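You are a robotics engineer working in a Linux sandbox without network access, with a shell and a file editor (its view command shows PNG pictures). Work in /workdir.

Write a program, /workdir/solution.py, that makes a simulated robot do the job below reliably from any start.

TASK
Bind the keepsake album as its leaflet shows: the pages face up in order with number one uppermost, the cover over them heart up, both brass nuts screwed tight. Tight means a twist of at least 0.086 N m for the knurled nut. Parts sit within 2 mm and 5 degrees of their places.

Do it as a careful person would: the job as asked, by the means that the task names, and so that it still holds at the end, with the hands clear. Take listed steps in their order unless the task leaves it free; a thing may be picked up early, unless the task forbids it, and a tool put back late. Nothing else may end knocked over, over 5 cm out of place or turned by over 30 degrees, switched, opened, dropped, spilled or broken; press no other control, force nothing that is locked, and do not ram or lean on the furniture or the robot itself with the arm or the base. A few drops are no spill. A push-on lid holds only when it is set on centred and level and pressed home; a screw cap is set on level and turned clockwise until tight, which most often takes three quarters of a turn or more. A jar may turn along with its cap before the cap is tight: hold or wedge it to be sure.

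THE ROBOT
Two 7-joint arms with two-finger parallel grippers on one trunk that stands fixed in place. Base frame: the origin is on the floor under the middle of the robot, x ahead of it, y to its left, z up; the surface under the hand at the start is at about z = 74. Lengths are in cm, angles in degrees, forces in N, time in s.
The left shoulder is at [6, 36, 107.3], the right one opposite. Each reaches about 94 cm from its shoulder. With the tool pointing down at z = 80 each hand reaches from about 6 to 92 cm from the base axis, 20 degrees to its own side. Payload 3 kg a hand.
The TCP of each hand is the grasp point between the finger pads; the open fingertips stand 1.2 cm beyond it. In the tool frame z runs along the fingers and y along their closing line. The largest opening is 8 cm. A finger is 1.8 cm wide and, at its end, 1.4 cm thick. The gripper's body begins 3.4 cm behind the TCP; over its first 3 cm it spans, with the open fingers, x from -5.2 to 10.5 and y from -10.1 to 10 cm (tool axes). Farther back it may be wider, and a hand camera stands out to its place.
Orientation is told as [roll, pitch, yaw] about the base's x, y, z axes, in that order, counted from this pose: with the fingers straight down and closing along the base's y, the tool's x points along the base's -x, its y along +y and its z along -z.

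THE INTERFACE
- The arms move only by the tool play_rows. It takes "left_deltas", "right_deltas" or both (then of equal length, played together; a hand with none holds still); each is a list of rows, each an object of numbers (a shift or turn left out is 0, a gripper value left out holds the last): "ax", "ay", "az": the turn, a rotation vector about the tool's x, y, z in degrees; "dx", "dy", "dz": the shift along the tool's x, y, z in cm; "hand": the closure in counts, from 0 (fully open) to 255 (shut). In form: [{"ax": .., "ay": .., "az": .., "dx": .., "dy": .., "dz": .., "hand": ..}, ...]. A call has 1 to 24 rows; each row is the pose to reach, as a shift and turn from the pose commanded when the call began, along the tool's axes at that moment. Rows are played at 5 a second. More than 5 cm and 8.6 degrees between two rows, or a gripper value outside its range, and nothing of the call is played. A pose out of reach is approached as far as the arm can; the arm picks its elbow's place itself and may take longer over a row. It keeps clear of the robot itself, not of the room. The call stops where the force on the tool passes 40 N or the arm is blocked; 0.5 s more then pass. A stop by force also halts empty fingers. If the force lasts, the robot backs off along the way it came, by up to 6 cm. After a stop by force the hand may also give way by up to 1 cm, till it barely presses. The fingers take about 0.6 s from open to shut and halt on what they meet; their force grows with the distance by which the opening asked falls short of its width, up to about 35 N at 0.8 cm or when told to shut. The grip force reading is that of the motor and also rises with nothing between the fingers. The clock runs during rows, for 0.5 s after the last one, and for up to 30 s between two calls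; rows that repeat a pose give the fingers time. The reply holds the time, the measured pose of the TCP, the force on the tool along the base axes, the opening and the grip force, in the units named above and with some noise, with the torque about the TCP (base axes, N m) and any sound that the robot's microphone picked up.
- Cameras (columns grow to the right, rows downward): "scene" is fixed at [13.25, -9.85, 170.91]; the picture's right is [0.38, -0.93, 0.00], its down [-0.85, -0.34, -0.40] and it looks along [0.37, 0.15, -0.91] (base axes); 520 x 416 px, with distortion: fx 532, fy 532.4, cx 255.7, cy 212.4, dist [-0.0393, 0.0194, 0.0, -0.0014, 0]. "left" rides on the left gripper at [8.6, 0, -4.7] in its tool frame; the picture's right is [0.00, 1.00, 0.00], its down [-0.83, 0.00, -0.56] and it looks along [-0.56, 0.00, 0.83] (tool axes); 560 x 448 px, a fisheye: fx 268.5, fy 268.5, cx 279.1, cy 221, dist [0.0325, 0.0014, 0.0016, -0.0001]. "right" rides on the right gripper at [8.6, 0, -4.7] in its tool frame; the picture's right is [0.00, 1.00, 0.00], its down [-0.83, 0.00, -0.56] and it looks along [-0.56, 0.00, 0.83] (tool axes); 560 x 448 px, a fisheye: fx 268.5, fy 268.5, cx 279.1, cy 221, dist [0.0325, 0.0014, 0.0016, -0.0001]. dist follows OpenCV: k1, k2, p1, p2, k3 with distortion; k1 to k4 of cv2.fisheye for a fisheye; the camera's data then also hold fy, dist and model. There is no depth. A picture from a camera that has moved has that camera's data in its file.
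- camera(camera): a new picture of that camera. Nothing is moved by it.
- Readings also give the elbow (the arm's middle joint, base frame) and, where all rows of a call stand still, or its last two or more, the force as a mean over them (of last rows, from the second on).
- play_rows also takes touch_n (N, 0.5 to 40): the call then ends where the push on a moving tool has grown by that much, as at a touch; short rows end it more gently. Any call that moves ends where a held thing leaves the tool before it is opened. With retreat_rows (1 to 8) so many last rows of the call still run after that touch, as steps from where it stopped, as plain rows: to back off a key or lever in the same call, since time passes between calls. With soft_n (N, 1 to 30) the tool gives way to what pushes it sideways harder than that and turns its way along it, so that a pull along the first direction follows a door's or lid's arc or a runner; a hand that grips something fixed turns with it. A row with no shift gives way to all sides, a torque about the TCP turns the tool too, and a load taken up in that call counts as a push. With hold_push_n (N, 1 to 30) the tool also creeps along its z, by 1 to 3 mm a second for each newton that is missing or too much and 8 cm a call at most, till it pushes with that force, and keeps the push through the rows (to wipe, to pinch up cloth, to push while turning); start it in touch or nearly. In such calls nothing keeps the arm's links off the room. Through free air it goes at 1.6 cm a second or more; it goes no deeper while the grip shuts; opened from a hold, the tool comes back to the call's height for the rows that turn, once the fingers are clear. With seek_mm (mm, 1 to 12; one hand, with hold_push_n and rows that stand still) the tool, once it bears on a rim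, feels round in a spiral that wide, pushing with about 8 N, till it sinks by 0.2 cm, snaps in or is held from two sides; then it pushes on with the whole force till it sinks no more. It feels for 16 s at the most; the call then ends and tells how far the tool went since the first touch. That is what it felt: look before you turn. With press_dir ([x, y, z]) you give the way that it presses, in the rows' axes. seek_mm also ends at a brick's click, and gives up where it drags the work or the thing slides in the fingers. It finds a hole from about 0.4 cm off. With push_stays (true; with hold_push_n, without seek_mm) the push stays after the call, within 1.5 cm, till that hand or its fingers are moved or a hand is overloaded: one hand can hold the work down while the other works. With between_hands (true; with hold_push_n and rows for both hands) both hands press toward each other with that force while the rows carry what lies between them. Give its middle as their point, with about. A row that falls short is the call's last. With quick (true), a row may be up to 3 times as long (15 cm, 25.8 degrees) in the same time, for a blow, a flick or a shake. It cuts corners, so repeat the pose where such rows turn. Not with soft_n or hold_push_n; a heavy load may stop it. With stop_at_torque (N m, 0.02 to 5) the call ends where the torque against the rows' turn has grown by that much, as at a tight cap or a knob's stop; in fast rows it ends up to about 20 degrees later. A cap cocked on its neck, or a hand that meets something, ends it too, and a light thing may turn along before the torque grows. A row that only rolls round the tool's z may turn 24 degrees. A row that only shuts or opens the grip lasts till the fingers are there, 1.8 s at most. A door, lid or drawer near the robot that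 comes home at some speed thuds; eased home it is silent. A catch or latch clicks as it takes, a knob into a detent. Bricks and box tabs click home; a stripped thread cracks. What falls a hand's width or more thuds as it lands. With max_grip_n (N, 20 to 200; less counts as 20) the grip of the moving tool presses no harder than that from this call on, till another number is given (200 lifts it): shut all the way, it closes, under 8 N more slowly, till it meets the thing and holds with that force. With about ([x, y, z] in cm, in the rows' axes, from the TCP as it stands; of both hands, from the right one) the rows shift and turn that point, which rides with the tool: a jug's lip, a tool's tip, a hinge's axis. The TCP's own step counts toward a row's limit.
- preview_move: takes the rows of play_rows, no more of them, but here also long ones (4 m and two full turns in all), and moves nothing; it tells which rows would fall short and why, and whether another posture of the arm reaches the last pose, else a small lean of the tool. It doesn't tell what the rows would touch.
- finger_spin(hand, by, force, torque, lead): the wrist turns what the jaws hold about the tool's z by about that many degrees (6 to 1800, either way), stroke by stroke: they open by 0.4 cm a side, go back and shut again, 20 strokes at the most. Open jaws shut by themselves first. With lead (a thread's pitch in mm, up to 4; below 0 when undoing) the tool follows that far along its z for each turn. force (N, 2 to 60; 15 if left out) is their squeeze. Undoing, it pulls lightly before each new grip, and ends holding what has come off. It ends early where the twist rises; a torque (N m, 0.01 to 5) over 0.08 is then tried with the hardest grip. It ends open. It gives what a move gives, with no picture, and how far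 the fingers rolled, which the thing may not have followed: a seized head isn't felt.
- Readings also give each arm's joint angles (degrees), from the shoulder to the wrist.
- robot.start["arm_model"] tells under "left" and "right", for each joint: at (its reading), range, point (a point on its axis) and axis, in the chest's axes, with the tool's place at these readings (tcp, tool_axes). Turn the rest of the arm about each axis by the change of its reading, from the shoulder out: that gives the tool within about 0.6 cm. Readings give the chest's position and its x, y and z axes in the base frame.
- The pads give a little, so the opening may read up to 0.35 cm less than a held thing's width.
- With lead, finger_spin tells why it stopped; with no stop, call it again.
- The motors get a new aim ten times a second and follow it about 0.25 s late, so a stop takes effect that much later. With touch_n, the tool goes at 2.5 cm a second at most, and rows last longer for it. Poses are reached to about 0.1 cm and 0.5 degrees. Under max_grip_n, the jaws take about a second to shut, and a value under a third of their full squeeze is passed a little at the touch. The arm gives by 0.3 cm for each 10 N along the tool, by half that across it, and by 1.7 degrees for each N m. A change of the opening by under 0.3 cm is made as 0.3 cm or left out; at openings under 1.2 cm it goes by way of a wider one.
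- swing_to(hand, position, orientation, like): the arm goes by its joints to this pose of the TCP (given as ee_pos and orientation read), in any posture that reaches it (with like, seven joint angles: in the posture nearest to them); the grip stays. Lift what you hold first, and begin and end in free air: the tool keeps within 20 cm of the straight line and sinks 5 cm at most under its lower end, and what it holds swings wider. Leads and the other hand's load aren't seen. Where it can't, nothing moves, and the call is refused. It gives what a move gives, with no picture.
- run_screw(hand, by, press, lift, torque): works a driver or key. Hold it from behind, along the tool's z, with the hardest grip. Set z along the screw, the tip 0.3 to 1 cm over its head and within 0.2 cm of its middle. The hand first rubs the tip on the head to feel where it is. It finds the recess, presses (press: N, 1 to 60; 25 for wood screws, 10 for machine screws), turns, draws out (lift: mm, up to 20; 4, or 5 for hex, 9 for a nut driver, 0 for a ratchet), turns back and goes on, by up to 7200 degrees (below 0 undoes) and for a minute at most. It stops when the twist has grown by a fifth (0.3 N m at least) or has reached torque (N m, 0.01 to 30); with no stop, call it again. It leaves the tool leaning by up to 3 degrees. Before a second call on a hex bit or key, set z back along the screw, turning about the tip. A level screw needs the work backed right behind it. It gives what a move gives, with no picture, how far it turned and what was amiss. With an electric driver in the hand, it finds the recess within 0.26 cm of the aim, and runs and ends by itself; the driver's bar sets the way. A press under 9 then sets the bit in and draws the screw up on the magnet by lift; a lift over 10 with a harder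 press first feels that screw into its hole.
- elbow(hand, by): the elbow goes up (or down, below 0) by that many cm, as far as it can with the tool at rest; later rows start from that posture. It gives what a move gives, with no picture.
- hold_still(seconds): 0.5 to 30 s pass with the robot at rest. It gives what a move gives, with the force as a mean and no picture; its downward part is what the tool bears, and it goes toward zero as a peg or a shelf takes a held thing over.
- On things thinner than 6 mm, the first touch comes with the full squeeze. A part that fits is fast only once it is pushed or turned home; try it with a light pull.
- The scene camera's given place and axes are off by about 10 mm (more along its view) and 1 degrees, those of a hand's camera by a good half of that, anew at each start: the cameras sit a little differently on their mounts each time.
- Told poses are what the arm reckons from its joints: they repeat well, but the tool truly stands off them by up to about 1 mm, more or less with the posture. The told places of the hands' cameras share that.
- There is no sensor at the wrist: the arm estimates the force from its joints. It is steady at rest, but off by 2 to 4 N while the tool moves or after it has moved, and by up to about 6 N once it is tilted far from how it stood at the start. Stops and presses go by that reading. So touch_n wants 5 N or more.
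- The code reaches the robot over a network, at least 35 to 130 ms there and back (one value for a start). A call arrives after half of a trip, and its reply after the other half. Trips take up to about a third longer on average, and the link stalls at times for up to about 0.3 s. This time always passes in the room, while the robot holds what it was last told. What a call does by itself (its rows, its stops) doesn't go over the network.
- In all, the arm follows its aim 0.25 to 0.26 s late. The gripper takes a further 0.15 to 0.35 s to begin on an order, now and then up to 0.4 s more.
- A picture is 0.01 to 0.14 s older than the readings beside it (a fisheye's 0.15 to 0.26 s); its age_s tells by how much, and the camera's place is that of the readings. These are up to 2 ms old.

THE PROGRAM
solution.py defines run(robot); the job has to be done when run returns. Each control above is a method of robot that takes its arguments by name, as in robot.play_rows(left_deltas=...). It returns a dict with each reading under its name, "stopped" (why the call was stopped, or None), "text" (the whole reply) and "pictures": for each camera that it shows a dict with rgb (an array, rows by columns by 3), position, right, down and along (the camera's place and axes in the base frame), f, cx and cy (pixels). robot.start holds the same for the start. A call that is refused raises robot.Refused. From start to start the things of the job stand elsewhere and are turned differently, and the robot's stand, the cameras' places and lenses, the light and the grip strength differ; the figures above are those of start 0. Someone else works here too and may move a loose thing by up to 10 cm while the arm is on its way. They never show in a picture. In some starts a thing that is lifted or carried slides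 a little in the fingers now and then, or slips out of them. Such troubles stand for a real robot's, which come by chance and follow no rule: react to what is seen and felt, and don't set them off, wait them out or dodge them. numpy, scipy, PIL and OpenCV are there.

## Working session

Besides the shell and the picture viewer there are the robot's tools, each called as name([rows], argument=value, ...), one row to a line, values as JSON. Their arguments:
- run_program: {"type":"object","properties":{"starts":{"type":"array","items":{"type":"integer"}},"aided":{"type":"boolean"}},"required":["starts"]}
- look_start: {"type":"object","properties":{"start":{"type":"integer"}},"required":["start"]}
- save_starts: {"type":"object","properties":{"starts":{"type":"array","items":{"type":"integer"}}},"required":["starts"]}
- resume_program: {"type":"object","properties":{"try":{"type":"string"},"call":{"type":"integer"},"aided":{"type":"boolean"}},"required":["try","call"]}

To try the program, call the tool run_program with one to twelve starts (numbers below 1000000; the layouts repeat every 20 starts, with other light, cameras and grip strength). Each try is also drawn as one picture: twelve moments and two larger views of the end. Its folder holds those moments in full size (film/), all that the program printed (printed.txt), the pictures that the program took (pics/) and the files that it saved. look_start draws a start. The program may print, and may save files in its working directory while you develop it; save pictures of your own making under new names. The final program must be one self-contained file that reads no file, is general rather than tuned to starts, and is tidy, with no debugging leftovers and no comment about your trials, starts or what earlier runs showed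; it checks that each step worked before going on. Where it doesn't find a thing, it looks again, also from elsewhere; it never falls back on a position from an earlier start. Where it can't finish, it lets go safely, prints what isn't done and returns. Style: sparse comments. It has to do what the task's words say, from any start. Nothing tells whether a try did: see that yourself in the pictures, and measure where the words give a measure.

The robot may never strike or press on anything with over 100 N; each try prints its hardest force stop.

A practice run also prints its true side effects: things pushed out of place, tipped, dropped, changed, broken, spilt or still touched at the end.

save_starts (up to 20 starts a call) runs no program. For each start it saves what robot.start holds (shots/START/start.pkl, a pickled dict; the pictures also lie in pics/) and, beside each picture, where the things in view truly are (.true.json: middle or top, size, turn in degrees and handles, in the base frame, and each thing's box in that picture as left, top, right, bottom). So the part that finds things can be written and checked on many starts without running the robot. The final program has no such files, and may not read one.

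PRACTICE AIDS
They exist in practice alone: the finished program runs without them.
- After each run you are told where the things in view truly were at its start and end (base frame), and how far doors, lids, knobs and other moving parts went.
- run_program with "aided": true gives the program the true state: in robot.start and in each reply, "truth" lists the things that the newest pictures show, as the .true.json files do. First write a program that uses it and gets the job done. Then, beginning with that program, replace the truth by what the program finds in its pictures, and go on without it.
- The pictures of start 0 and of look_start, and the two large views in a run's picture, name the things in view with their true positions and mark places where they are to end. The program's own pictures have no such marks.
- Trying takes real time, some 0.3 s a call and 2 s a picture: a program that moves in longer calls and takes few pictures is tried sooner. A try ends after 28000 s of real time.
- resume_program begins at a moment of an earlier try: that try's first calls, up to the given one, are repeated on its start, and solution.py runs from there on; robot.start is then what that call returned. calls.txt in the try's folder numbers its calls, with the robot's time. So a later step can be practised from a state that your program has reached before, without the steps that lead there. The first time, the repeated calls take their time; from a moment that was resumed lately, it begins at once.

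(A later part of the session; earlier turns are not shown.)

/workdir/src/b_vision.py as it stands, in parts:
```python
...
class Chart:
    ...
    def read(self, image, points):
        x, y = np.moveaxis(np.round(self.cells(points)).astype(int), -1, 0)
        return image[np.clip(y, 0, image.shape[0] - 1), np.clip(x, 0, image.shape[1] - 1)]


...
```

```bash
cd /workdir && cat src/d_job.py
```

```text
# ---------------------------------------------------------------- the job

def over(sheet_pose, x, height):
    """The tool over a sheet, closing across it, with the camera toward the holes."""
    return sheet_pose @ Pose(FLIP, np.array([x, 0.0, height]))


def levelled(pose):
    return level_pose(*pose.p, heading(pose.R[:, 0]))


def with_axis(pose, z):
    z = unit(z)
    x = unit(np.cross([0, 1, 0] if abs(z[1]) < 0.7 else [1, 0, 0], z))
    return Pose(np.stack([x, np.cross(z, x), z], -1), pose.p)


def lies(nut):
    return 45 < nut.tilt < 135


def middle_height(nut):
    return NUT_R if lies(nut) else NUT_HEIGHT / 2


def finger_drop(pitch):
    """How far the fingertips hang under the TCP."""
    return TIP * np.cos(np.radians(pitch)) + 0.9 * abs(np.sin(np.radians(pitch)))


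def crowding(chart, blocked, tool, inner, opening):
    """How much of the ground that the fingers sweep in closing is taken."""
    x, y = np.meshgrid(np.linspace(-1.1, 1.1, 12), np.linspace(inner, opening / 2 + 1.6, 14))
    return sum(chart.read(blocked, tool(np.stack([x, s * y, np.full(x.shape, TIP)], -1))).mean() for s in (1, -1))


class Job:
    def __init__(self, robot):
        readings = dict(robot.start)
        self.left, self.right = self.arms = [Arm(robot, side, readings) for side in HANDS]
        self.places, self.scores = {}, {}
        self.album, self.album_lost = None, False
        self.stack, self.tight = [], []
        self.spots, self.rejected = [], []
        self.misses = 0

    @property
    def stack_height(self):
        return sum(sheet.thick for sheet in self.stack)

    @property
    def yaw(self):
        """The tool's yaw that has the camera toward the robot, square to the album."""
        return wrap(heading(self.album.R[:, 0]) % 180 - 90)

    @property
    def stray(self):
        """A level shift that is another after each miss, so that no look is repeated."""
        return turn(UP * 137 * self.misses)[:, 0] * (self.misses > 0)

    def beside(self, depth, left):
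        """A point by the album; depth counts toward the leaflet."""
        return self.album.p + turn(UP * self.yaw) @ [depth, left, 0]

    def depth(self, point):
        return (point - self.album.p) @ turn(UP * self.yaw)[:, 0]

    def free(self, arm):
        for other in self.arms:
            if other is not arm:
                other.park()
        return arm

    def use(self, arm):
        if not self.free(arm).calibrated:
            self.calibrate(arm)
            self.free(arm)
        return arm

    # ------------------------------------------------------------ looking round

    def overview(self, arm, point, height, yaw):
        arm.move(tool_pose(point, yaw).at_height(arm.mat + height))
        return arm.look()

    def note_sheets(self, view, sheets):
        chart = Chart((50, 0), np.array([27, 52]), TABLE_GUESS + 2, 3)
        for sheet in sheets:
            score, pose = search_sheet(sheet, view, chart, range(0, 360, 10))
            score -= 0.005 * np.linalg.norm((pose.p - view.camera.p)[:2])
            if score > max(0.25, self.scores.get(sheet, 0)):
                self.scores[sheet], self.places[sheet] = score, pose

    def survey(self):
        for arm in self.arms:
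            arm.grip(8)
            view = self.overview(arm, [46, 28 * arm.sign, 0], 25, -90 * arm.sign)
            learn_cast(view, Chart((50, 0), np.array([25, 50]), arm.mat, 3))
            self.note_sheets(view, [*SHEETS, BACK])

    def look_for(self, sheet):
        """Looks over the whole table again, from other places, till the sheet shows plainly."""
        self.scores.pop(sheet, None)
        self.places.pop(sheet, None)
        for _ in range(2):
            self.misses += 1
            for arm, y, yaw in ((self.left, 0, 0), (self.left, 24, 0), (self.right, -26, 0), (self.left, 4, -90)):
                self.free(arm).grip(8)
                self.note_sheets(self.overview(arm, [48, y, 0] + 4 * self.stray, 24, yaw), [sheet])
                if self.scores.get(sheet, 0) > 0.6:
                    break
            if sheet in self.places:
                return
        raise Trouble(f"{sheet.name} is nowhere to be seen")

    def calibrate(self, arm):
        """Finds the true seat of the arm's camera from a loose page seen from all round."""
        for attempt in range(4):
            pages = [s for s in SHEETS[:4] if s in self.places and s not in self.stack]
            pages.sort(key=lambda s: np.linalg.norm(self.places[s].p[:2] - [48, 25 * arm.sign]))
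            if not pages:
                self.look_for(SHEETS[3 - attempt])
                continue
            page = pages[attempt // 2 % len(pages)]
            near = self.places[page]
            half_turn = -180 if self.free(arm) is self.left else 90
            views = []
            for yaw, pitch, x, y, height in ((half_turn, 0, 3, 0, 10), (0, 0, 5, 6, 11), (0, 0, 5, -6, 11),
                                             (0, 30, 0, 0, 10), (0, -12, 3, 0, 11), (-90, 0, 5, 0, 11), (-90, 0, 0, 0, 4)):
                pose = tool_pose(near.p, yaw, pitch)
                if arm.move(pose.shifted(-pose.R @ [x, y, height])):
                    views.append(arm.look())
            if len(views) >= 5:
                found = find_sheet(page, views[-2], near, 10, np.arange(0, 360, 10))
                found = calibrate(page, found.pose, views)
                if found.share > 0.45:
                    self.places[page] = found.pose
                    drop = PAGE_THICK + RISER * (found.pose.p[2] > arm.mat + PAGE_THICK + RISER / 2)
                    arm.mat, arm.calibrated = found.pose.p[2] - drop, True
                    return
            self.look_for(page)
        raise Trouble(f"the {arm.side} camera could not be calibrated")

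    def find_album(self, arm):
        """Finds the back cover, or the top of the stack on it, and by the posts which way it points."""
        top = self.stack[-1] if self.stack else BACK
        for _ in range(3):
            if top not in self.places:
                self.look_for(top)
            near = self.places[top]
            self.use(arm).grip(8)
            arm.move(tool_pose(near.p + [5, 0, 10] + self.stray, 0))
            views = [arm.look()]
            found = find_sheet(top, views[0], near, 11, np.arange(0, 360 if self.stack else 180, 6))
            if found.share > 0.4:
                arm.move(tool_pose(found.pose.p + [1, 3, 6] + self.stray, 0))
                views.append(arm.look())
                pose = fit(top, levelled(found.pose), views, (0.5, 0.5, 0.5, 0.3, 0.3, 2)).pose
                pose = levelled(pose).shifted(-UP * self.stack_height)
                ways = [fit(POSTS, pose.nudged([0, 0, 0, 0, 0, a]), views, (0.2, 0.2, 0.2, 0.01, 0.01, 1), (6, 4, 3, 2))
                        for a in ((0,) if self.stack else (0, 180))]
                best = max(ways, key=lambda f: f.share)
                if best.share > 0.4 or self.stack:
                    self.album, self.album_lost = best.pose if best.share > 0.4 else pose, False
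                    self.places[top] = self.album.shifted(UP * self.stack_height)
                    return
            del self.places[top]
        raise Trouble("the posts could not be found")

    def measure_posts(self, posts, views):
        spread = (0.3, 0.3, 0.15, 0.01, 0.01, 2 if len(posts.tips) == 2 else 0.01)
        fits = []
        for x, y in ((0, 0), (0.4, 0), (-0.4, 0), (0, 0.4), (0, -0.4)):
            fits.append(fit(posts, self.album.nudged([x, y, 0, 0, 0, 0]), views, spread, (10, 6, 4, 2)))
            if fits[-1].share > 0.75:
                break
        best = max(fits, key=lambda f: f.share)
        self.album_lost = best.share < 0.5
        if self.album_lost:
            self.misses += 1
        else:
            self.album = best.pose
        return not self.album_lost

    # ------------------------------------------------------------ pages and cover

    def seat(self, sheet):
        return self.album.shifted(UP * (self.stack_height + sheet.thick))

    def is_seated(self, sheet, pose):
        off = self.seat(sheet).inverse() @ pose
        shift = np.abs(off([HOLE_X, 0, 0]) - [HOLE_X, 0, 0]).max()
        return shift < 0.25 and off.tilt < 2.5 and abs(heading(off.R[:, 0])) < 3

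    def locate_sheet(self, arm, sheet):
        """Measures the sheet's place from two near views. Gives the first of them, or None."""
        near = self.places[sheet]
        arm.grip(7.4)
        for _ in range(3):
            if not arm.move(over(levelled(near), -4, 9)):
                return None
            high = arm.look()
            found = fit(sheet, near, [high], (1, 1, 1, 3, 3, 5), (10, 8, 5, 3, 2))
            if found.share < 0.7:
                found = max(found, find_sheet(sheet, high, near, 12, np.arange(0, 360, 6)), key=lambda f: f.share)
            if found.share < 0.4:
                return None
            near = self.places[sheet] = found.pose
            close = over(levelled(near), 0, 3.4)
            close = close.at_height(max(close.p[2], arm.mat + CARRY_HEIGHT - 0.5))
            if np.linalg.norm(high.tool.p - over(levelled(near), -4, 9).p) > 5 or not arm.move(close):
                continue
            low = arm.look()
            found = fit(sheet, near, [high, low], (0.5, 0.5, 0.5, 4, 4, 2))
            if fit(sheet, found.pose, [low], [1e-3] * 6, (2,)).share > 0.4:
                self.places[sheet] = found.pose
                return high
        return None

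    def pick_sheet(self, arm, sheet, view):
        """Takes the sheet by its long edges. Gives its pose in the tool's frame, or None."""
        pose = self.places[sheet]
        pose = levelled(pose) if pose.tilt < 2 else pose
        chart = Chart(pose.p, 10, pose.p[2], 8)
        colour, seen = chart.lay(view)
        blocked = off_mat(colour) & seen
        x = min((0, 1, 2, 3), key=lambda x: crowding(chart, blocked, over(pose, x, 0), 3.3, 7.4) + 0.04 * x)
        on_album = np.linalg.norm((pose.p - self.album.p)[:2]) < 3
        reach = sheet.thick - 0.06 if on_album else sheet.thick + 0.25
        arm.glide(over(pose, x, TIP + 0.6), step=1.5)
        short = arm.lower(over(pose, x, TIP - reach))
        if short < reach - 0.12:
            if short:
                arm.glide(arm.aim.shifted(UP * 0.03))
            if arm.take(2 * HALF_WIDTH):
                return Pose(FLIP, (arm.tool.inverse() @ pose).p * [1, 0, 1])
            arm.grip(7.4)
        arm.rise(SWING_HEIGHT)
        return None

    def held_sheet(self, sheet, held, view):
        """The sheet's pose in the fingers now; it may have slid or tipped since it was last seen."""
        spread = (0.5, 0.2, 0.2, 1.5, 5, 2)
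        best = fit(sheet, view.tool @ held, [view], spread, (10, 8, 5, 3, 2))
        if best.share < 0.75:
            starts = [view.tool @ held.nudged([x, 0, 0, 0, tip, 0]) for x in (0, -0.7, 0.7) for tip in (0, -7, 7)]
            best = max([best, *(fit(sheet, s, [view], spread, (12, 8, 5, 3, 2)) for s in starts)], key=lambda f: f.share)
        return view.tool.inverse() @ best.pose if best.share > 0.5 else None

    def thread_sheet(self, arm, sheet, held):
        """Lowers the held sheet over both posts and lets it go on the stack."""
        def tool_at(underside, back=0.0):
            return self.album.nudged([-back, 0, underside + sheet.thick, 0, 0, 0]) @ held.inverse()

        holes = [[HOLE_X, HOLE_Y, 0], [HOLE_X, -HOLE_Y, 0]]
        if not arm.carry(tool_at(POST_HEIGHT + 1.0, 2.6), CARRY_HEIGHT):
            return False
        for _ in range(5):
            if not arm.glide(tool_at(POST_HEIGHT + 0.8, 2.6), step=1.5) or not arm.holds(2 * HALF_WIDTH):
                return False
            view = arm.look()
            held = self.held_sheet(sheet, held, view)
            if held is None or angle_between(held.R[:, 2], -UP) > 12 or not self.measure_posts(POSTS, [view]):
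                return False
            fingers = max(TIP - held.p[2] - sheet.thick, 0)
            last = self.stack_height + fingers + 0.06
            if not arm.glide(tool_at(POST_HEIGHT + 0.8), tool_at(POST_HEIGHT + 0.25), step=1.0):
                continue
            short = arm.lower(tool_at(max(POST_HEIGHT - 0.55, last)))
            if not arm.holds(2 * HALF_WIDTH):
                return False
            view = arm.look()
            now = self.held_sheet(sheet, held, view)
            if now is not None:
                here = (self.album.inverse() @ view.tool @ now)(holes)
                held = now
                sunk = here[:, 2].max() < POST_HEIGHT + sheet.thick - 0.25
                if short < 0.25 and sunk and np.abs(here - holes)[:, :2].max() < 0.2:
                    if last < POST_HEIGHT - 0.55:
                        arm.lower(arm.aim.shifted(UP * (last - POST_HEIGHT + 0.55)), 0.25)
                    arm.grip(6.8)
                    return True
            arm.rise(CARRY_HEIGHT)
        return False

    def bind(self, sheet):
        for _ in range(8):
            if sheet not in self.places:
                self.look_for(sheet)
            arm = self.use(self.right if self.album.p[1] - self.places[sheet].p[1] > 12 else self.left)
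            if self.album_lost:
                self.find_album(arm)
            view = self.locate_sheet(arm, sheet)
            if view is None:
                del self.places[sheet]
                continue
            if self.is_seated(sheet, self.places[sheet]):
                return
            held = self.pick_sheet(arm, sheet, view)
            if held is None:
                continue
            if self.thread_sheet(arm, sheet, held):
                seat = self.places[sheet] = self.seat(sheet)
                arm.glide(arm.aim.shifted(UP * 3), over(seat, -2, 6), step=1.5)
                found = fit(sheet, seat, [arm.look()], (0.3, 0.3, 0.3, 3, 3, 3))
                if found.share > 0.5 and self.is_seated(sheet, found.pose):
                    return
            elif arm.holds(2 * HALF_WIDTH):
                arm.put_back()
            else:
                self.places[sheet] = levelled(arm.tool @ held).at_height(arm.mat + RISER)
        raise Trouble(f"{sheet.name} would not go onto the posts")

    def square(self, arm):
        """Evens the stack by closing the fingers on its sides, well away from the posts."""
        top = self.album.shifted(UP * self.stack_height)
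        for x in (-3, -1):
            arm.grip(7.4)
            if arm.move(over(top, x, TIP + 2.5)) and arm.glide(over(top, x, TIP + 0.4), step=1.5):
                even = arm.lower(over(self.album, x, TIP - 0.25), 0.3) < 0.3 and arm.take(2 * HALF_WIDTH)
                arm.grip(7.4)
                arm.rise(SWING_HEIGHT)
                if even:
                    return
        print("The edges of the stack could not be evened.")

    # ------------------------------------------------------------ nuts

    def note_nuts(self, arm, view):
        posts = self.album(POSTS.tips) + UP * 0.1
        for place, _ in brass_blobs(view, arm.mat + 0.7):
            ray = unit(place - view.camera.p)
            on_post = np.linalg.norm(np.cross(posts - view.camera.p, ray), axis=1).min() < 1.1
            known = any(np.linalg.norm(place - spot) < 1.6 for spot in self.spots + self.rejected)
            if not on_post and not known and -30 < self.depth(place) < 16 and abs(place[1] - self.album.p[1]) < 46:
                self.spots.append(place)

    def next_spot(self):
        """Where a loose nut seems to be. Brass on the album itself may be its lettering, so that comes last."""
        def on_album(spot):
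            return (np.abs(self.album.inverse()(spot)[:2]) < [HALF_LENGTH + 1, HALF_WIDTH + 1]).all()

        for arm, depth, left, yaw in ((self.left, -13, -2, 0), (self.right, -4, -22, 90), (self.left, -4, 22, -90),
                                      (self.left, 0, 0, 0), (self.right, -10, -26, 0), (self.left, -10, 24, 0)):
            if any(not on_album(spot) for spot in self.spots):
                break
            self.use(arm).grip(8)
            self.note_nuts(arm, self.overview(arm, self.beside(depth, left) + 2 * self.stray, 21, self.yaw + yaw))
        if self.spots:
            self.spots.sort(key=on_album)
            return self.spots.pop(0)
        self.rejected.clear()
        self.misses += 1
        return None

    def nut_views(self, arm, spot, places):
        """Views of a spot that lies at these places in the tool's frame, with the hand kept off the leaflet."""
        views = []
        for place in places:
            pose = tool_pose(spot + self.stray, self.yaw)
            pose = pose.shifted(-pose.R @ place)
            excess = max(self.depth(pose.p) - max(self.depth(spot), 11), 0)
            pose = pose.shifted(-excess * turn(UP * self.yaw)[:, 0])
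            pose = pose.at_height(max(pose.p[2], arm.mat + CARRY_HEIGHT))
            if arm.reaches(pose) and arm.move(pose):
                views.append(arm.look())
        return views

    def support(self, arm, nut):
        """The height of what the nut rests on."""
        z = nut.p[2] - middle_height(nut)
        known = min((arm.mat, arm.mat - MAT_THICK, self.album.p[2] + self.stack_height), key=lambda k: abs(k - z))
        return known if abs(known - z) < 0.35 else z

    def plan_grasp(self, arm, nut, view):
        """The freest grasp with the nut's axis square to the closing line, as the tool's pose and an opening."""
        ground = self.support(arm, nut)
        middle = nut.at_height(ground + middle_height(nut)).p
        chart = Chart(middle, 5, max(ground, arm.mat) + 0.2, 12)
        colour, seen = chart.lay(view)
        if ground == arm.mat:
            inland = (np.abs(self.depth(chart.points) + 3.5) < 14.5) & (np.abs(chart.points[..., 1] - self.album.p[1]) < 35)
            blocked = off_mat(colour) & inland | (is_brass(colour) > 0.5)
        else:
            blocked = ~off_mat(colour) if ground < arm.mat else is_brass(colour) > 0.5
        hidden = np.linalg.norm(np.cross(chart.points - view.camera.p, unit(middle - view.camera.p)), axis=-1) < 1.2
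        blocked &= seen & ~hidden
        if lies(nut):
            closed = heading(nut.R[:, 2]) + 180
            yaws = [(closed, 0.0), (closed + 180, 1.5)]
        else:
            yaws = [(self.yaw - arm.sign * a, abs(a) / 400) for a in range(-45, 135, 15)]
        options = []
        for yaw, cost in yaws:
            a = np.radians(yaw - self.yaw)
            extent = max(2.3 * abs(np.cos(a)) + 10 * abs(np.sin(a)), -10.5 * np.cos(a))
            cost += max(self.depth(middle) + extent - 16.5, 0)
            for pitch, x, opening in product((-20, 0) if nut.tilt > 135 else (0,), (0, 0.25, -0.25, 0.5, -0.5), (3.2, 2.5)):
                tool = tool_pose(middle, yaw, pitch)
                along = (ground + 0.22 + finger_drop(pitch) - middle[2]) / np.cos(np.radians(pitch))
                tool = tool.shifted(-tool.R @ [x, 0, along])
                crowd = crowding(chart, blocked, tool, NUT_R, opening)
                options.append((cost + 6 * crowd + abs(x) + pitch / 40 + (3.2 - opening) / 7, tool, opening))
        options.sort(key=lambda option: option[0])
        feasible = (o[1:] for o in options[:60] if arm.reaches(o[1], o[1].at_height(arm.mat + CARRY_HEIGHT)))
        return next(feasible, None)

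    def pick_nut(self, arm, spot):
        """Takes the nut at a spot. Gives its pose in the tool's frame, z toward the closed end, or None."""
        arm.grip(3.2)
        views = self.nut_views(arm, spot, ((7.5, 0, 7), (1, 4 * arm.sign, 4.5)))
        nut = measure_nut(views, spot) if views else None
        if nut is None:
            self.rejected.append(spot)
            return None
        for _ in range(2):
            nut = with_axis(nut, closed_end(nut, views))
            plan = self.plan_grasp(arm, nut, views[0])
            if plan is None:
                return None
            tool, opening = plan
            if not arm.move(tool.at_height(max(tool.p[2] + 2.8, arm.mat + CARRY_HEIGHT - 0.5))):
                return None
            views.append(arm.look())
            again = measure_nut(views, nut.p)
            if again is None or np.linalg.norm(again.p - nut.p) > 0.6:
                return None
            again = with_axis(again, closed_end(again, views))
            nut, same = again, angle_between(again.R[:, 2], nut.R[:, 2]) < 30
            if same:
                break
        plan = self.plan_grasp(arm, nut, views[0])
        if plan is not None and angle_between(plan[0].R[:, 1], tool.R[:, 1]) < 20:
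            tool, opening = plan
        nut = nut.at_height(self.support(arm, nut) + middle_height(nut))
        arm.grip(opening)
        arm.glide(tool.at_height(arm.aim.p[2]), tool.shifted(UP * 1.8), step=1.5)
        if arm.lower(tool, 0.25) < 0.3:
            if arm.take(2 * NUT_R):
                held = arm.tool.inverse() @ nut
                return with_axis(Pose(held.R, held.p * [1, 0, 1]), held.R[:, 2] * [1, 0, 1])
            arm.grip(opening)
        arm.rise(CARRY_HEIGHT)
        self.spots.insert(0, nut.p)
        return None

    def stage_nut(self, arm, held):
        """Sets the held nut on the free mat before the album, tipped toward standing if it doesn't yet."""
        upright = angle_between(held.R[:, 2], -UP) < 30
        pitch = 0 if upright else 55
        places = [self.beside(depth, left) for left in (0, -6, 6, -12, 11) for depth in (-13.5, -11.5)]
        places = [p for p in places if all(np.linalg.norm((p - s)[:2]) > 6.5 for s in self.spots)]
        yaws = (0, -45 * arm.sign) if upright else (-90 * arm.sign, 90 * arm.sign)
        for place, yaw in product(places, yaws):
            tool = tool_pose(place, self.yaw + yaw, pitch)
            lowest = min((tool @ held)(Nut.cloud)[:, 2].min() - tool.p[2], -finger_drop(pitch))
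            tool = tool.at_height(arm.mat - lowest + 0.06)
            if arm.reaches(tool, tool.at_height(arm.mat + SWING_HEIGHT)):
                break
        else:
            raise Trouble("there is no room to set a nut down")
        if arm.carry(tool, CARRY_HEIGHT) and arm.holds(2 * NUT_R):
            arm.glide(tool.shifted(UP * 0.9), step=1.5)
            arm.lower(tool)
            self.spots.insert(0, (tool @ held).p)
            arm.grip(3.4)
        arm.put_back()
        arm.rise(SWING_HEIGHT)

    def over_post(self, side, depth, height):
        """The upright tool, counted from the tip of a post."""
        tip = self.album([HOLE_X, side * HOLE_Y, POST_HEIGHT])
        return tool_pose(tip + turn(UP * self.yaw) @ [depth, 0, height], self.yaw)

    def start_nut(self, arm, held, side):
        """Sets the held nut onto a post. False leaves it in the fingers, if it is still there."""
        if not arm.carry(self.over_post(side, 6.5, 3.2), CARRY_HEIGHT) or not arm.holds(2 * NUT_R):
            return False
        views = [arm.look()]
        arm.glide(self.over_post(side, 2.8, 2.3), step=1.5)
        views.append(arm.look())
        if not self.measure_posts(Posts([side]), views) or not arm.holds(2 * NUT_R):
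            return False
        seen = fit(NUT, views[1].tool @ held, views[1:], (0.1, 0.1, 0.05, 2, 2, 0.01), (8, 5, 3, 2))
        now = views[1].tool.inverse() @ seen.pose
        if seen.share < 0.4 or np.linalg.norm(now.p - held.p) > 0.15 or np.hypot(*now.p[:2]) > 0.2:
            return False

        def mouth_at(height):
            tool = self.over_post(side, 0, height)
            return tool.shifted(-tool.R @ (now.p + UP * NUT_HEIGHT / 2))

        if not arm.glide(mouth_at(0.7), mouth_at(0.25), step=1.0):
            return False
        arm.lower(mouth_at(-0.35), 0.1)
        return arm.holds(2 * NUT_R)

    def nut_gap(self, arm, side):
        """How far the nut on a post stands over the cover, or None if there is none on it."""
        foot = self.album([HOLE_X, side * HOLE_Y, self.stack_height])
        arm.grip(3.2)
        arm.glide(arm.aim.shifted(UP * 2), step=1.5)
        views = self.nut_views(arm, foot, ((6, 0, 5), (0, 0, 4)))
        fits = [fit(NUT_TOP, Pose(np.eye(3), foot + UP * (NUT_HEIGHT / 2 + gap)), views, (0.2, 0.2, 0.3, 2, 2, 0.01))
                for gap in (0, 0.4)]
        best = max(fits, key=lambda f: f.share)
        off = best.pose.p - foot
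        return off[2] - NUT_HEIGHT / 2 if best.share > 0.45 and np.hypot(*off[:2]) < 0.35 else None

    def straddle(self, arm, side, gap):
        """Brings the open fingers round a nut that sits on a post."""
        height = self.stack_height + gap + 0.25 + TIP - POST_HEIGHT
        arm.move(self.over_post(side, 0, height + 2))
        arm.lower(self.over_post(side, 0, height), 0.25)

    def screw(self, arm, side):
        """Turns the nut down till it is tight on the cover. A nut that won't go down is taken off again."""
        for _ in range(3):
            twisted = any(arm.spin(1080, SEAT_TORQUE) for _ in range(3))
            twisted = arm.spin(40, FINAL_TORQUE) or twisted
            gap = self.nut_gap(arm, side)
            if gap is None:
                return False
            if gap < 0.3 and twisted:
                return True
            self.straddle(arm, side, gap)
        if gap < 0.3:
            print("The fingers slip on a nut that is down on the cover; its twist could not be measured.")
            return True
        arm.spin(-1800, FINAL_TORQUE)
        if arm.take(2 * NUT_R):
            self.stage_nut(arm, Pose(FLIP, UP * 0.8))
        return False

    def fasten(self, side):
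        for _ in range(16):
            if self.album_lost:
                self.find_album(self.left)
            spot = self.next_spot()
            if spot is None:
                arm = self.use(self.left)
                gap = self.nut_gap(arm, side)
                if gap is not None:
                    self.straddle(arm, side, gap)
                    if self.screw(arm, side):
                        return
                continue
            left, right = (np.linalg.norm((spot - arm.shoulder)[:2]) for arm in self.arms)
            arm = self.use(self.right if left > 72 and right > 34 or left > 79 else self.left)
            held = self.pick_nut(arm, spot)
            if held is None:
                self.misses += 1
                continue
            ready = arm is self.left and angle_between(held.R[:, 2], -UP) < 5 and abs(held.p[0]) < 0.15
            if ready and self.start_nut(arm, held, side):
                if self.screw(arm, side):
                    return
            elif arm.holds(2 * NUT_R):
                self.stage_nut(arm, held)
            elif ready and np.linalg.norm(arm.tool.p - self.over_post(side, 0, 1.5).p) < 1.5:
                gap = self.nut_gap(arm, side)
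                if gap is not None:
                    self.straddle(arm, side, gap)
                    if self.screw(arm, side):
                        return
        raise Trouble("a nut could not be screwed on")

    def do(self):
        self.survey()
        self.find_album(self.right)
        for sheet in SHEETS:
            self.bind(sheet)
            self.stack.append(sheet)
        for side in sorted((1, -1), key=lambda s: self.depth(self.album([0, s, 0]))):
            self.fasten(side)
            self.tight.append(side)
        self.square(self.use(self.left))

    def undone(self):
        missing = [f"{sheet.name} is not on the posts" for sheet in SHEETS if sheet not in self.stack]
        return missing + [f"{2 - len(self.tight)} of the nuts not tight"] * (len(self.tight) < 2)


def run(robot):
    job = Job(robot)
    try:
        job.do()
    except Exception as trouble:
        print(f"Stopped: {trouble}. Not done: {'; '.join(job.undone()) or 'evening the stack'}.")
    for arm in job.arms:
        arm.put_back()
        arm.park()
```

```bash
cd /workdir && cat dev/mk.sh dev/trace.py dev/wrap.py dev/off.py dev/t_survey.py dev/resume_head.py dev/e2.py; ls runs | tail -40; ls shots
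```

```text
#!/bin/bash
cd /workdir; cat src/*.py $@ dev/trace.py dev/wrap.py > solution.py; python3 -m py_compile solution.py; date


# ---- dev trace
def _fmt(x):
    if isinstance(x, Fit): return 'Fit(%s %.2f)' % (_fmt(x.pose), x.share)
    if isinstance(x, Pose): return '<%s r%s>' % (x.p, np.round(rotvec(x.R), 1) if x.R[2,2] > -0.5 else 'f'+str(np.round(rotvec(x.R@FLIP), 1)))
    if isinstance(x, Arm): return x.side
    if isinstance(x, Sheet): return x.name
    if isinstance(x, (View, Job, Chart, Posts, Nut, Mount)): return type(x).__name__[0]
    if isinstance(x, (list, tuple)): return '[' + ' '.join(_fmt(a) for a in x) + ']'
    if isinstance(x, (float, np.floating)): return '%.2f' % x
    return str(x)
_depth = [0]
def _truth(names):
    return ' '.join('%s%s y%s t%s' % (t['name'][-5:], t['centre'], t['yaw'], t['tilt']) for t in REC.last.get('truth', []) if any(n in t['name'] for n in names))
def _trace(owner, name, enter=False, truth=False):
    f = owner[name] if isinstance(owner, dict) else getattr(owner, name)
    def g(*a, **k):
        pad = ' ' * _depth[0]
        if enter: print('%s[%d t%.0f] > %s %s' % (pad, REC.n, REC.last['t'], name, _fmt([x for x in a if not isinstance(x, Job)])))
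        _depth[0] += 1
        try: r = f(*a, **k)
        finally: _depth[0] -= 1
        names = [x.name.replace('the ', '') for x in a if isinstance(x, Sheet)] or ['nut']
        print('%s[%d] %s -> %s %s' % (pad, REC.n, name, _fmt(r), _truth(names) if truth else ''))
        return r
    if isinstance(owner, dict): owner[name] = g
    else: setattr(owner, name, g)
for _n in ('bind', 'fasten', 'calibrate', 'find_album', 'look_for', 'pick_nut', 'stage_nut', 'start_nut', 'screw', 'square', 'straddle'): _trace(Job, _n, True, _n != 'calibrate')
for _n in ('locate_sheet', 'pick_sheet', 'held_sheet', 'thread_sheet', 'is_seated', 'nut_gap'): _trace(Job, _n, False, True)
for _n in ('measure_posts', 'next_spot', 'plan_grasp'): _trace(Job, _n)
for _n in ('calibrate', 'measure_nut', 'closed_end'): _trace(globals(), _n)
_trace(Arm, 'lower'); _trace(Arm, 'put_back'); _trace(Arm, 'spin', True, True)
_fit = fit
FITS = []
def fit(shape, start, views, *a, **k):
    r = _fit(shape, start, views, *a, **k)
    import sys
    who = sys._getframe(1).f_code.co_name
    if who in ('measure_posts', 'find_album', 'bind', 'start_nut', 'nut_gap', 'held_sheet'): print(' ' * _depth[0], ' fit', who, _fmt(r))
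    return r
_look = Arm.look
def _lk(s):
    v = _look(s); REC.log[-1][3]['mount'] = (s.mount.seat.R, s.mount.seat.p, s.mount.offset.copy(), s.mount.cast.copy()); return v
Arm.look = _lk

_do = Job.do
def _d(s):
    try: _do(s)
    except Exception:
        import traceback; traceback.print_exc(); print(traceback.format_exc()); raise
Job.do = _d
_sq = Job.square
def _s(s, arm):
    print('BEFORE', _truth(['page', 'cover', 'nut'])); _sq(s, arm); s.overview(arm, s.beside(2, 0), 10, 0); print('AFTER', _truth(['page', 'cover', 'nut']))
Job.square = _s


# ---- dev wrapper
import pickle as _pk, time as _tm
class _Rec:
    def __init__(s, r):
        s._r = r; s.start = r.start; s.Refused = r.Refused; s.log = []; s.last = dict(r.start); s.n = 0
    def __getattr__(s, name):
        f = getattr(s._r, name)
        def g(**k):
            s.n += 1
            try: o = f(**k)
            except s.Refused as e:
                print('  REFUSED', name, e); raise
            if name != 'preview_move':
                s.last.update({a: b for a, b in o.items() if a != 'pictures'})
                if o.get('stopped'): print('  [%d] STOP' % s.n, name, o['stopped'][:150])
                if 'out of reach' in o['text']: print('  [%d] SHORT' % s.n, [l for l in o['text'].split('\n') if 'out of reach' in l][0][:250])
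                if name == 'finger_spin': print('   ', [l for l in o['text'].split('\n') if l.startswith(('fingers', 'strokes', 'sound', 'heard'))])
                snd = [l for l in o['text'].split('\n') if any(w in l for w in ('thud', 'crack', 'click', 'sound'))]
                if snd: print('  [%d] SOUND' % s.n, snd)
            if name == 'camera':
                c = k['camera']; s.log.append((s.n, c, o['pictures'][c], dict(s.last)))
            return o
        return g
_run = run
def run(robot):
    global REC
    np.set_printoptions(precision=2, suppress=True, linewidth=200)
    REC = _Rec(robot)
    import sys, io, re
    real, sys.stdout = sys.stdout, io.StringIO()
    try: _run(REC)
    finally:
        text, sys.stdout = sys.stdout.getvalue(), real
        open('trace.txt', 'w').write(text)
        _pk.dump(REC.log, open('log.pkl', 'wb'))
        keys = 'left the tool|REFUSED|SHORT|SOUND|> look_for|> stage_nut|> reseat|passed its limit|blocked|_(nut|sheet|posts|spot) -> (None|False)|screw -> False|Stopped|Error|could not|slip'
        for l in [l for l in text.split('\n') if re.search(keys, l) and 'stage_nut -> ' not in l][:14]: print(re.sub(' +', ' ', l).replace('play_rows stopped in row', '')[:64])
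import sys,pickle,time
sys.path.insert(0,'/workdir/dev')
import glob
exec(''.join(open(f).read() for f in sorted(glob.glob('/workdir/src/*.py'))))
from mont import mont
np.set_printoptions(precision=2,suppress=True,linewidth=200)
class FakeRobot:
    def __init__(s,n): s.start=pickle.load(open(f'/workdir/shots/{n}/start.pkl','rb'))
def mk(l,m):
    return View(l[2],m,l[3][l[1]+'_width'])
SEAT=Pose(Rotation.from_matrix(np.array([[0,1,0],[-0.8272,0,-0.5619],[-0.5619,0,0.8272]]).T).as_matrix(),np.array([8.55,0,-4.78]))
def draw(shape,pose,v,k=2,crop=None):
    im=cv2.resize(np.uint8(255*(v.rgb/255)**0.75),None,fx=k,fy=k,interpolation=cv2.INTER_CUBIC)
    e=find_edges(shape,pose,v,2)
    if e is not None:
        p,uv,n,w=e; q=v.project(pose(p))
        for a,b,c in zip(q,uv,w):
            cv2.circle(im,tuple(np.int32(np.round((a+.5)*k-.5))),1,(0,255,255) if c>0.3 and np.linalg.norm(a-b)<1 else (255,0,0),-1)
    else: q=v.project(pose.p[None])
    if crop: im=cv2.getRectSubPix(im,(crop[0]*k,crop[1]*k),tuple(map(float,(q.min(0)+q.max(0))/2*k)))
    return im
def load(run):
    L=pickle.load(open(f'/workdir/runs/{run}/log.pkl','rb')); V={}
    for l in L:
        R,p,o,c=l[3]['mount']; m=Mount(Pose(R,p)); m.offset=o; m.cast=c; V[l[0]]=mk(l,m); V[l[0]].rd=l[3]
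    return V
exec(open('dev/off.py').read())
import sys
for r in sys.argv[1:]:
    V=load(r); ks=sorted(V)[:2]
    T={}
    for k in ks: T.update({t['name']:t for t in V[k].rd['truth']})
    line=r
    for k in ks:
        v=V[k]; v.mount.offset=np.zeros(6); learn_cast(v, Chart((50, 0), np.array([25, 50]), 74.9, 3))
    for s in [*SHEETS,BACK]:
        t=[t for n,t in T.items() if {'the cover':'front cover','the back cover':'back cover'}.get(s.name,s.name) in n][0]
        res=[]
        for k in ks:
            chart = Chart((50, 0), np.array([27, 52]), TABLE_GUESS + 2, 3)
            score,pose=search_sheet(s,V[k],chart,range(0,360,10)); score-=0.005*np.linalg.norm((pose.p-V[k].camera.p)[:2])
            res.append((score,np.linalg.norm(pose.p[:2]-t['centre'][:2]),wrap(heading(pose.R[:,0])-90)))
        b=max(res); line+=' | %s %.2f d%.1f a%d'%(s.name[-4:],*b)
    print(line)
import pickle,sys
n=int(sys.argv[1])
s=pickle.load(open(f'/workdir/shots/{n}/start.pkl','rb'))
import numpy as np
def lit(x):
    if isinstance(x,dict): return {k:lit(v) for k,v in x.items()}
    if isinstance(x,np.ndarray): return x.tolist()
    return x
pics={k:{a:lit(b) for a,b in v.items() if a in('position','right','down','along')} for k,v in s['pictures'].items()}
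rd={k:lit(v) for k,v in s.items() if k not in('pictures','text','truth')}
print('START0 =',repr({**rd,'pictures':pics}))

def run(robot):
    class R: pass
    r = R(); r.start = START0; r.Refused = robot.Refused
    for n in ('play_rows','hold_still','camera','swing_to','finger_spin'): setattr(r, n, getattr(robot, n))
    job = Job(r); a = job.left; rd = a.readings
    rd.update(robot.hold_still(seconds=0.5)); a.aim = a.tool
    job.album = album = level_pose(50.24, 4.38, 75.45, 89.8); top = album.shifted(UP * 1.68); job.stack = list(SHEETS)
    def st(tag):
        o = robot.camera(camera='left')
        print(tag, 'w', a.opening, [l for l in rd['text'].split('\n') if l.startswith(('fingers r', 'strokes'))], bool(rd['stopped']), 'nuts', [t['yaw'] for t in sorted(o['truth'], key=lambda t: t['centre'][0]) if 'nut' in t['name']], 'sheets', [t['yaw'] for t in o['truth'] if 'page' in t['name'] or 'cover' in t['name']])
    def test(side, tqs):
        a.grip(3.2); a.rise(5); job.straddle(a, side, 0)
        for tq in tqs:
            a.spin(40, tq); st('side %d tq %.3f' % (side, tq))
    st('start')
    test(1, (0.05, 0.079, 0.1, 0.12, 0.16))
    test(-1, (0.05, 0.079, 0.1, 0.12, 0.16))
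    a.rise(6); a.grip(7.4); a.move(over(top, -3, TIP + 2.5))
    a.glide(over(top, -3, TIP + 0.4), step=1.5); a.lower(over(album, -3, TIP - 0.25), 0.3); st('down')
    a.call('play_rows', left_deltas=[{'hand': 255}] * 6, max_grip_n=200); st('hard')
    a.grip(7.4); a.rise(6)
    test(1, (0.079, 0.12, 0.16))
    test(-1, (0.079, 0.12, 0.16))
    # torque curve by hand
    for side in (1, -1):
        a.grip(3.2); a.rise(5); job.straddle(a, side, 0)
        a.call('play_rows', left_deltas=[{'hand': 255}] * 6, max_grip_n=200)
        base = a.aim; out = []
        for ang in (0, 2, 4, 6, 9, 12, 16, 22, 30):
            a.play([base.nudged([0, 0, 0, 0, 0, ang])] * 3); out.append((ang, rd['left_wrist_torque'][2]))
        print(out); st('curve'); a.grip(3.2)
    a.rise(9)
002_start0
003_start2
004_start2
005_start11
005_start12
005_start17
005_start6
007_start1
008_start0
008_start8
009_start1
009_start11
009_start12
009_start14
009_start16
009_start17
009_start18
009_start2
009_start3
009_start4
009_start6
009_start7
010_start17
011_start17
0
1
10
11
12
13
14
15
16
17
18
19
2
26
3
31
32
37
4
46
5
51
57
6
7
8
9
```

View /workdir/start0/pics/000_scene.png

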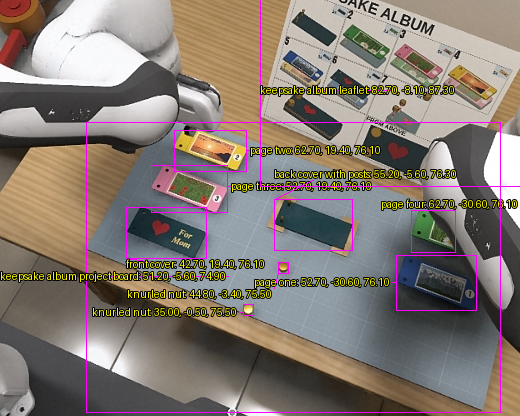

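```bash
cd /workdir && ls runs/009_start4; f=runs/009_start4/trace.txt; [ -f $f ] || f=runs/009_start4/printed.txt; cut -c1-220 $f | head -120
```

```text
calls.txt
film
film.png
log.pkl
pics
printed.txt
solution.py
[8 t11] > find_album [right]
 [9 t16] > calibrate [right]
  [30] calibrate -> Fit(<[ 47.8  -25.59  76.27] r[-0.1 -0.  89.8]> 0.97) 
 [30] calibrate -> None 
   fit find_album Fit(<[50.24 -0.53 75.46] r[  0.1  -0.1 -90.1]> 0.80)
   fit find_album Fit(<[50.2  -0.45 75.35] r[  0.    0.  -90.1]> 0.23)
   fit find_album Fit(<[50.26 -0.56 75.47] r[-0.  -0.  89.9]> 0.92)
[38] find_album -> None d nut[35.0, -26.1, 75.5] y33.0 t0 d nut[60.4, -15.3, 75.5] y-40.0 t0
[38 t46] > bind [page four]
 [46] locate_sheet -> V  four[57.7, -25.6, 76.1] y-90.0 t0
 [46] is_seated -> False  four[57.7, -25.6, 76.1] y-90.0 t0
  [48] lower -> 0.00 
 [49] pick_sheet -> <[ 0.01 -0.    0.64] rf[0. 0. 0.]>  four[57.7, -25.6, 76.1] y-90.0 t1
  [51] STOP play_rows stopped in row 11 (right hand): the held thing left the tool; the commanded pose is now the measured one
 [51] thread_sheet -> False  four[50.5, -4.2, 75.6] y-90.0 t0
 [53 t68] > calibrate [left]
  [74] calibrate -> Fit(<[47.68 24.3  76.33] r[-0.2 -0.2 89.8]> 0.89) 
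 [74] calibrate -> None 
 [82] locate_sheet -> V  four[50.5, -4.2, 75.6] y-90.0 t0
 [82] is_seated -> False  four[50.5, -4.2, 75.6] y-90.0 t0
  [84] lower -> 0.00 
 [85] pick_sheet -> <[-0.98  0.    0.56] rf[0. 0. 0.]>  four[50.3, -4.3, 75.6] y-90.0 t0
     fit held_sheet Fit(<[50.18 -3.19 78.91] r[-0.4 -0.5 89.3]> 0.97)
  [90] held_sheet -> <[-0.96 -0.08  0.62] rf[-0.6  0.   0.4]>  four[50.2, -3.1, 78.7] y-90.0 t0
     fit measure_posts Fit(<[50.28 -0.29 75.88] r[ 0. -0. 90.]> 0.19)
     fit measure_posts Fit(<[50.27 -0.2  75.88] r[ 0.  -0.  90.2]> 0.35)
     fit measure_posts Fit(<[50.23 -0.96 75.45] r[-0.  -0.  89.4]> 0.31)
     fit measure_posts Fit(<[50.24 -0.25 75.5 ] r[-0.  -0.  91.3]> 0.32)
     fit measure_posts Fit(<[50.57 -0.74 75.55] r[-0.  -0.  87.1]> 0.40)
  [90] measure_posts -> False 
 [90] thread_sheet -> False  four[50.2, -3.1, 78.7] y-90.0 t0
  [94] STOP play_rows stopped in row 10 (left hand): the force on the tool changed by as much as was asked; the commanded pose now lies on the row's line, as far along as t
  [95] STOP play_rows stopped in row 4 (left hand): the force on the tool changed by as much as was asked; the commanded pose now lies on the row's line, as far along as th
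  [95] lower -> 0.33 
 [96] put_back -> None 
 [96 t123] > find_album [left]
  [101 t130] > look_for [the back cover]
  [119] look_for -> None posts[50.5, -0.6, 76.5] y-90.0 t4
  [123 t157] > look_for [the back cover]
  [141] look_for -> None posts[50.5, -0.6, 76.5] y-90.0 t4
Traceback (most recent call last):
  File "solution.py", line 1384, in _d
    try: _do(s)
         ~~~^^^
  File "solution.py", line 1315, in do
    self.bind(sheet)
    ~~~~~~~~~^^^^^^^
  File "solution.py", line 1357, in g
    try: r = f(*a, **k)
             ~^^^^^^^^^
  File "solution.py", line 1035, in bind
    self.find_album(arm)
    ~~~~~~~~~~~~~~~^^^^^
  File "solution.py", line 1357, in g
    try: r = f(*a, **k)
             ~^^^^^^^^^
  File "solution.py", line 911, in find_album
    raise Trouble("the posts could not be found")
<run_path>.Trouble: the posts could not be found
Traceback (most recent call last):
  File "solution.py", line 1384, in _d
    try: _do(s)
         ~~~^^^
  File "solution.py", line 1315, in do
    self.bind(sheet)
    ~~~~~~~~~^^^^^^^
  File "solution.py", line 1357, in g
    try: r = f(*a, **k)
             ~^^^^^^^^^
  File "solution.py", line 1035, in bind
    self.find_album(arm)
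    ~~~~~~~~~~~~~~~^^^^^
  File "solution.py", line 1357, in g
    try: r = f(*a, **k)
             ~^^^^^^^^^
  File "solution.py", line 911, in find_album
    raise Trouble("the posts could not be found")
<run_path>.Trouble: the posts could not be found

Stopped: the posts could not be found. Not done: page four is not on the posts; page three is not on the posts; page two is not on the posts; page one is not on the posts; the cover is not on the posts; 2 of the nuts not
[145] put_back -> None 
[146] put_back -> None 
```

```bash
cd /workdir && cat dev/lay.py; python3 dev/lay.py 2>&1 | cut -c1-250 | head -40; python3 - <<'E'
import json,glob
f=glob.glob('/workdir/shots/4/pics/*scene*.true.json')[0]
print(open(f).read()[:2500])
E
```

```text
import json,pickle,sys
from PIL import Image
for s in range(20):
    th={}
    for c in ['scene','left','right']:
        for t in json.load(open(f'shots/{s}/pics/000_{c}.true.json'))['things']:
            th[(t['name'],tuple(t['centre']))]=t
    d=pickle.load(open(f'shots/{s}/start.pkl','rb'))
    print('---',s,d['left_ee_pos'],d['right_ee_pos'],d['left_orientation'],d['pictures']['scene']['position'],d['chest position'])
    for k,t in th.items(): print('   ',t['name'],t['centre'],t['size'],t['yaw'],t['tilt'],t['foot_top_z'])
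for g in range(2):
  W=Image.new('RGB',(520*4,416*3))
  for i in range(12):
    s=g*12+i
    if s<20: W.paste(Image.open(f'shots/{s}/pics/000_scene.png'),(i%4*520,i//4*416))
  W.save(f'dev/scenes{g}.png')
--- 0 [52.23, 20.95, 99.66] [52.9, -27.5, 104.53] [0.0, 0.0, 0.0] [ 13.25  -9.85 170.91] [-0.01, 0.01, 107.3]
    page four [62.7, -30.6, 76.1] [14.0, 5.6, 0.3] -90.0 0 [75.9, 76.2]
    page three [52.7, 19.4, 76.1] [14.0, 5.6, 0.3] -90.0 0 [75.9, 76.2]
    page two [62.7, 19.4, 76.1] [14.0, 5.6, 0.3] -90.0 0 [75.9, 76.2]
    page one [52.7, -30.6, 76.1] [14.0, 5.6, 0.3] -90.0 0 [75.9, 76.2]
    front cover [42.7, 19.4, 76.1] [14.0, 5.6, 0.4] -90.0 0 [75.9, 76.3]
    knurled nut [35.0, -0.5, 75.5] [1.8, 1.8, 1.3] -69.0 0 [74.9, 76.2]
    knurled nut [44.8, -3.4, 75.5] [1.8, 1.8, 1.3] -28.0 0 [74.9, 76.2]
    back cover with posts [55.2, -5.6, 76.3] [14.0, 5.6, 2.8] -90.0 0 [74.9, 77.7]
    keepsake album project board [51.2, -5.6, 74.9] [76.0, 34.0, 1.9] -90.0 0 [74.0, 75.9]
    cardboard base [71.0, 42.4, 74.5] [10.6, 23.8, 1.0] 90.0 0 [74.0, 75.0]
    keepsake album leaflet [82.7, -8.1, 87.3] [42.0, 19.3, 26.5] -94.0 0 [74.0, 100.5]
--- 1 [53.34, 37.99, 108.66] [60.48, -17.03, 98.75] [0.0, 0.0, 0.0] [ 16.82  76.17 138.43] [-0.02, 0.02, 107.31]
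    page four [57.7, -20.6, 76.1] [14.0, 5.6, 0.3] -90.0 0 [75.9, 76.2]
    page three [47.7, 29.4, 76.1] [14.0, 5.6, 0.3] -90.0 0 [75.9, 76.2]
    page two [57.7, 29.4, 76.1] [14.0, 5.6, 0.3] -90.0 0 [75.9, 76.2]
    page one [47.7, -20.6, 76.1] [14.0, 5.6, 0.3] -90.0 0 [75.9, 76.2]
    front cover [37.7, 29.4, 76.1] [14.0, 5.6, 0.4] -90.0 0 [75.9, 76.3]
    knurled nut [52.3, -8.5, 75.5] [1.8, 1.8, 1.3] -155.0 0 [74.9, 76.2]
    knurled nut [29.8, -11.3, 75.5] [1.8, 1.8, 1.3] 12.0 0 [74.9, 76.2]
    keepsake album leaflet [78.4, 3.2, 87.3] [42.0, 19.3, 26.5] -97.0 0 [74.0, 100.5]
    back cover with posts [50.2, 4.4, 76.3] [14.0, 5.6, 2.8] -90.0 0 [74.9, 77.7]
    keepsake album project board [46.2, 4.4, 74.9] [76.0, 34.0, 1.9] -90.0 0 [74.0, 75.9]
    cardboard base [72.7, 50.7, 74.5] [10.6, 23.8, 1.0] 84.0 0 [74.0, 75.0]
--- 2 [45.38, 30.8, 109.18] [52.84, -9.76, 104.46] [0.0, 0.0, 0.1] [ 10.04  10.44 172.18] [-0.01, 0.01, 107.31]
    page four [57.7, -20.6, 76.1] [14.0, 5.6, 0.3] -90.0 0 [75.9, 76.2]
    page three [47.7, 29.4, 76.1] [14.0, 5.6, 0.3] -90.0 0 [75.9, 76.2]
    page two [57.7, 29.4, 76.1] [14.0, 5.6, 0.3] -90.0 0 [75.9, 76.2]
    page one [47.7, -20.6, 76.1] [14.0, 5.6, 0.3] -90.0 0 [75.9, 76.2]
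    front cover [37.7, 29.4, 76.1] [14.0, 5.6, 0.4] -90.0 0 [75.9, 76.3]
    knurled nut [60.3, 4.6, 75.5] [1.8, 1.8, 1.3] -167.0 0 [74.9, 76.2]
    knurled nut [44.0, 9.4, 75.5] [1.8, 1.8, 1.3] 101.0 0 [74.9, 76.2]
    back cover with posts [50.2, 4.4, 76.3] [14.0, 5.6, 2.8] -90.0 0 [74.9, 77.7]
    keepsake album project board [46.2, 4.4, 74.9] [76.0, 34.0, 1.9] -90.0 0 [74.0, 75.9]
    keepsake album leaflet [77.3, 10.7, 87.3] [42.0, 19.3, 26.5] -91.0 0 [74.0, 100.5]
    cardboard base [55.9, 54.9, 74.5] [10.6, 23.8, 1.0] 102.0 0 [74.0, 75.0]
--- 3 [54.09, 20.38, 101.32] [55.36, -37.84, 102.51] [0.0, 0.0, 0.0] [  8.75 -18.43 173.28] [0.0, 0.01, 107.3]
    page four [62.7, -30.6, 76.1] [14.0, 5.6, 0.3] -90.0 0 [75.9, 76.2]
    page three [52.7, 19.4, 76.1] [14.0, 5.6, 0.3] -90.0 0 [75.9, 76.2]
    page two [62.7, 19.4, 76.1] [14.0, 5.6, 0.3] -90.0 0 [75.9, 76.2]
{"time_s": 0.0, "things": [{"name": "page four", "centre": [57.7, -25.6, 76.1], "size": [14.0, 5.6, 0.3], "yaw": -90.0, "tilt": 0, "foot_top_z": [75.9, 76.2], "box": [196, 185, 236, 207]}, {"name": "page three", "centre": [47.7, 24.4, 76.1], "size": [14.0, 5.6, 0.3], "yaw": -90.0, "tilt": 0, "foot_top_z": [75.9, 76.2], "box": [133, 288, 206, 349]}, {"name": "page two", "centre": [57.7, 24.4, 76.1], "size": [14.0, 5.6, 0.3], "yaw": -90.0, "tilt": 0, "foot_top_z": [75.9, 76.2], "box": [68, 280, 148, 337]}, {"name": "page one", "centre": [47.7, -25.6, 76.1], "size": [14.0, 5.6, 0.3], "yaw": -90.0, "tilt": 0, "foot_top_z": [75.9, 76.2], "box": [237, 188, 273, 212]}, {"name": "front cover", "centre": [37.7, 24.4, 76.1], "size": [14.0, 5.6, 0.4], "yaw": -90.0, "tilt": 0, "foot_top_z": [75.9, 76.3], "box": [202, 296, 267, 362]}, {"name": "knurled nut", "centre": [35.0, -26.1, 75.5], "size": [1.8, 1.8, 1.3], "yaw": 33.0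, "tilt": 0, "foot_top_z": [74.9, 76.2], "box": [305, 202, 313, 209]}, {"name": "knurled nut", "centre": [60.4, -15.3, 75.5], "size": [1.8, 1.8, 1.3], "yaw": -40.0, "tilt": 0, "foot_top_z": [74.9, 76.2], "box": [187, 207, 195, 216]}, {"name": "keepsake album leaflet", "centre": [78.7, 3.7, 87.3], "size": [42.0, 19.3, 26.5], "yaw": -92.0, "tilt": 0, "foot_top_z": [74.0, 100.5], "box": [-13, 113, 163, 308]}, {"name": "cardboard base", "centre": [69.3, 50.0, 74.5], "size": [10.6, 23.8, 1.0], "yaw": 94.0, "tilt": 0, "foot_top_z": [74.0, 75.0], "box": [-12, 409, 17, 427]}, {"name": "back cover with posts", "centre": [50.2, -0.6, 76.3], "size": [14.0, 5.6, 2.8], "yaw": -90.0, "tilt": 0, "foot_top_z": [74.9, 77.7], "box": [185, 229, 236, 263]}, {"name": "keepsake album project board", "centre": [46.2, -0.6, 74.9], "size": [76.0, 34.0, 1.9], "yaw": -90.0, "tilt": 0, "foot_top_z": [74.0, 75.9], "box": [25, 181, 337, 415]}]}
```

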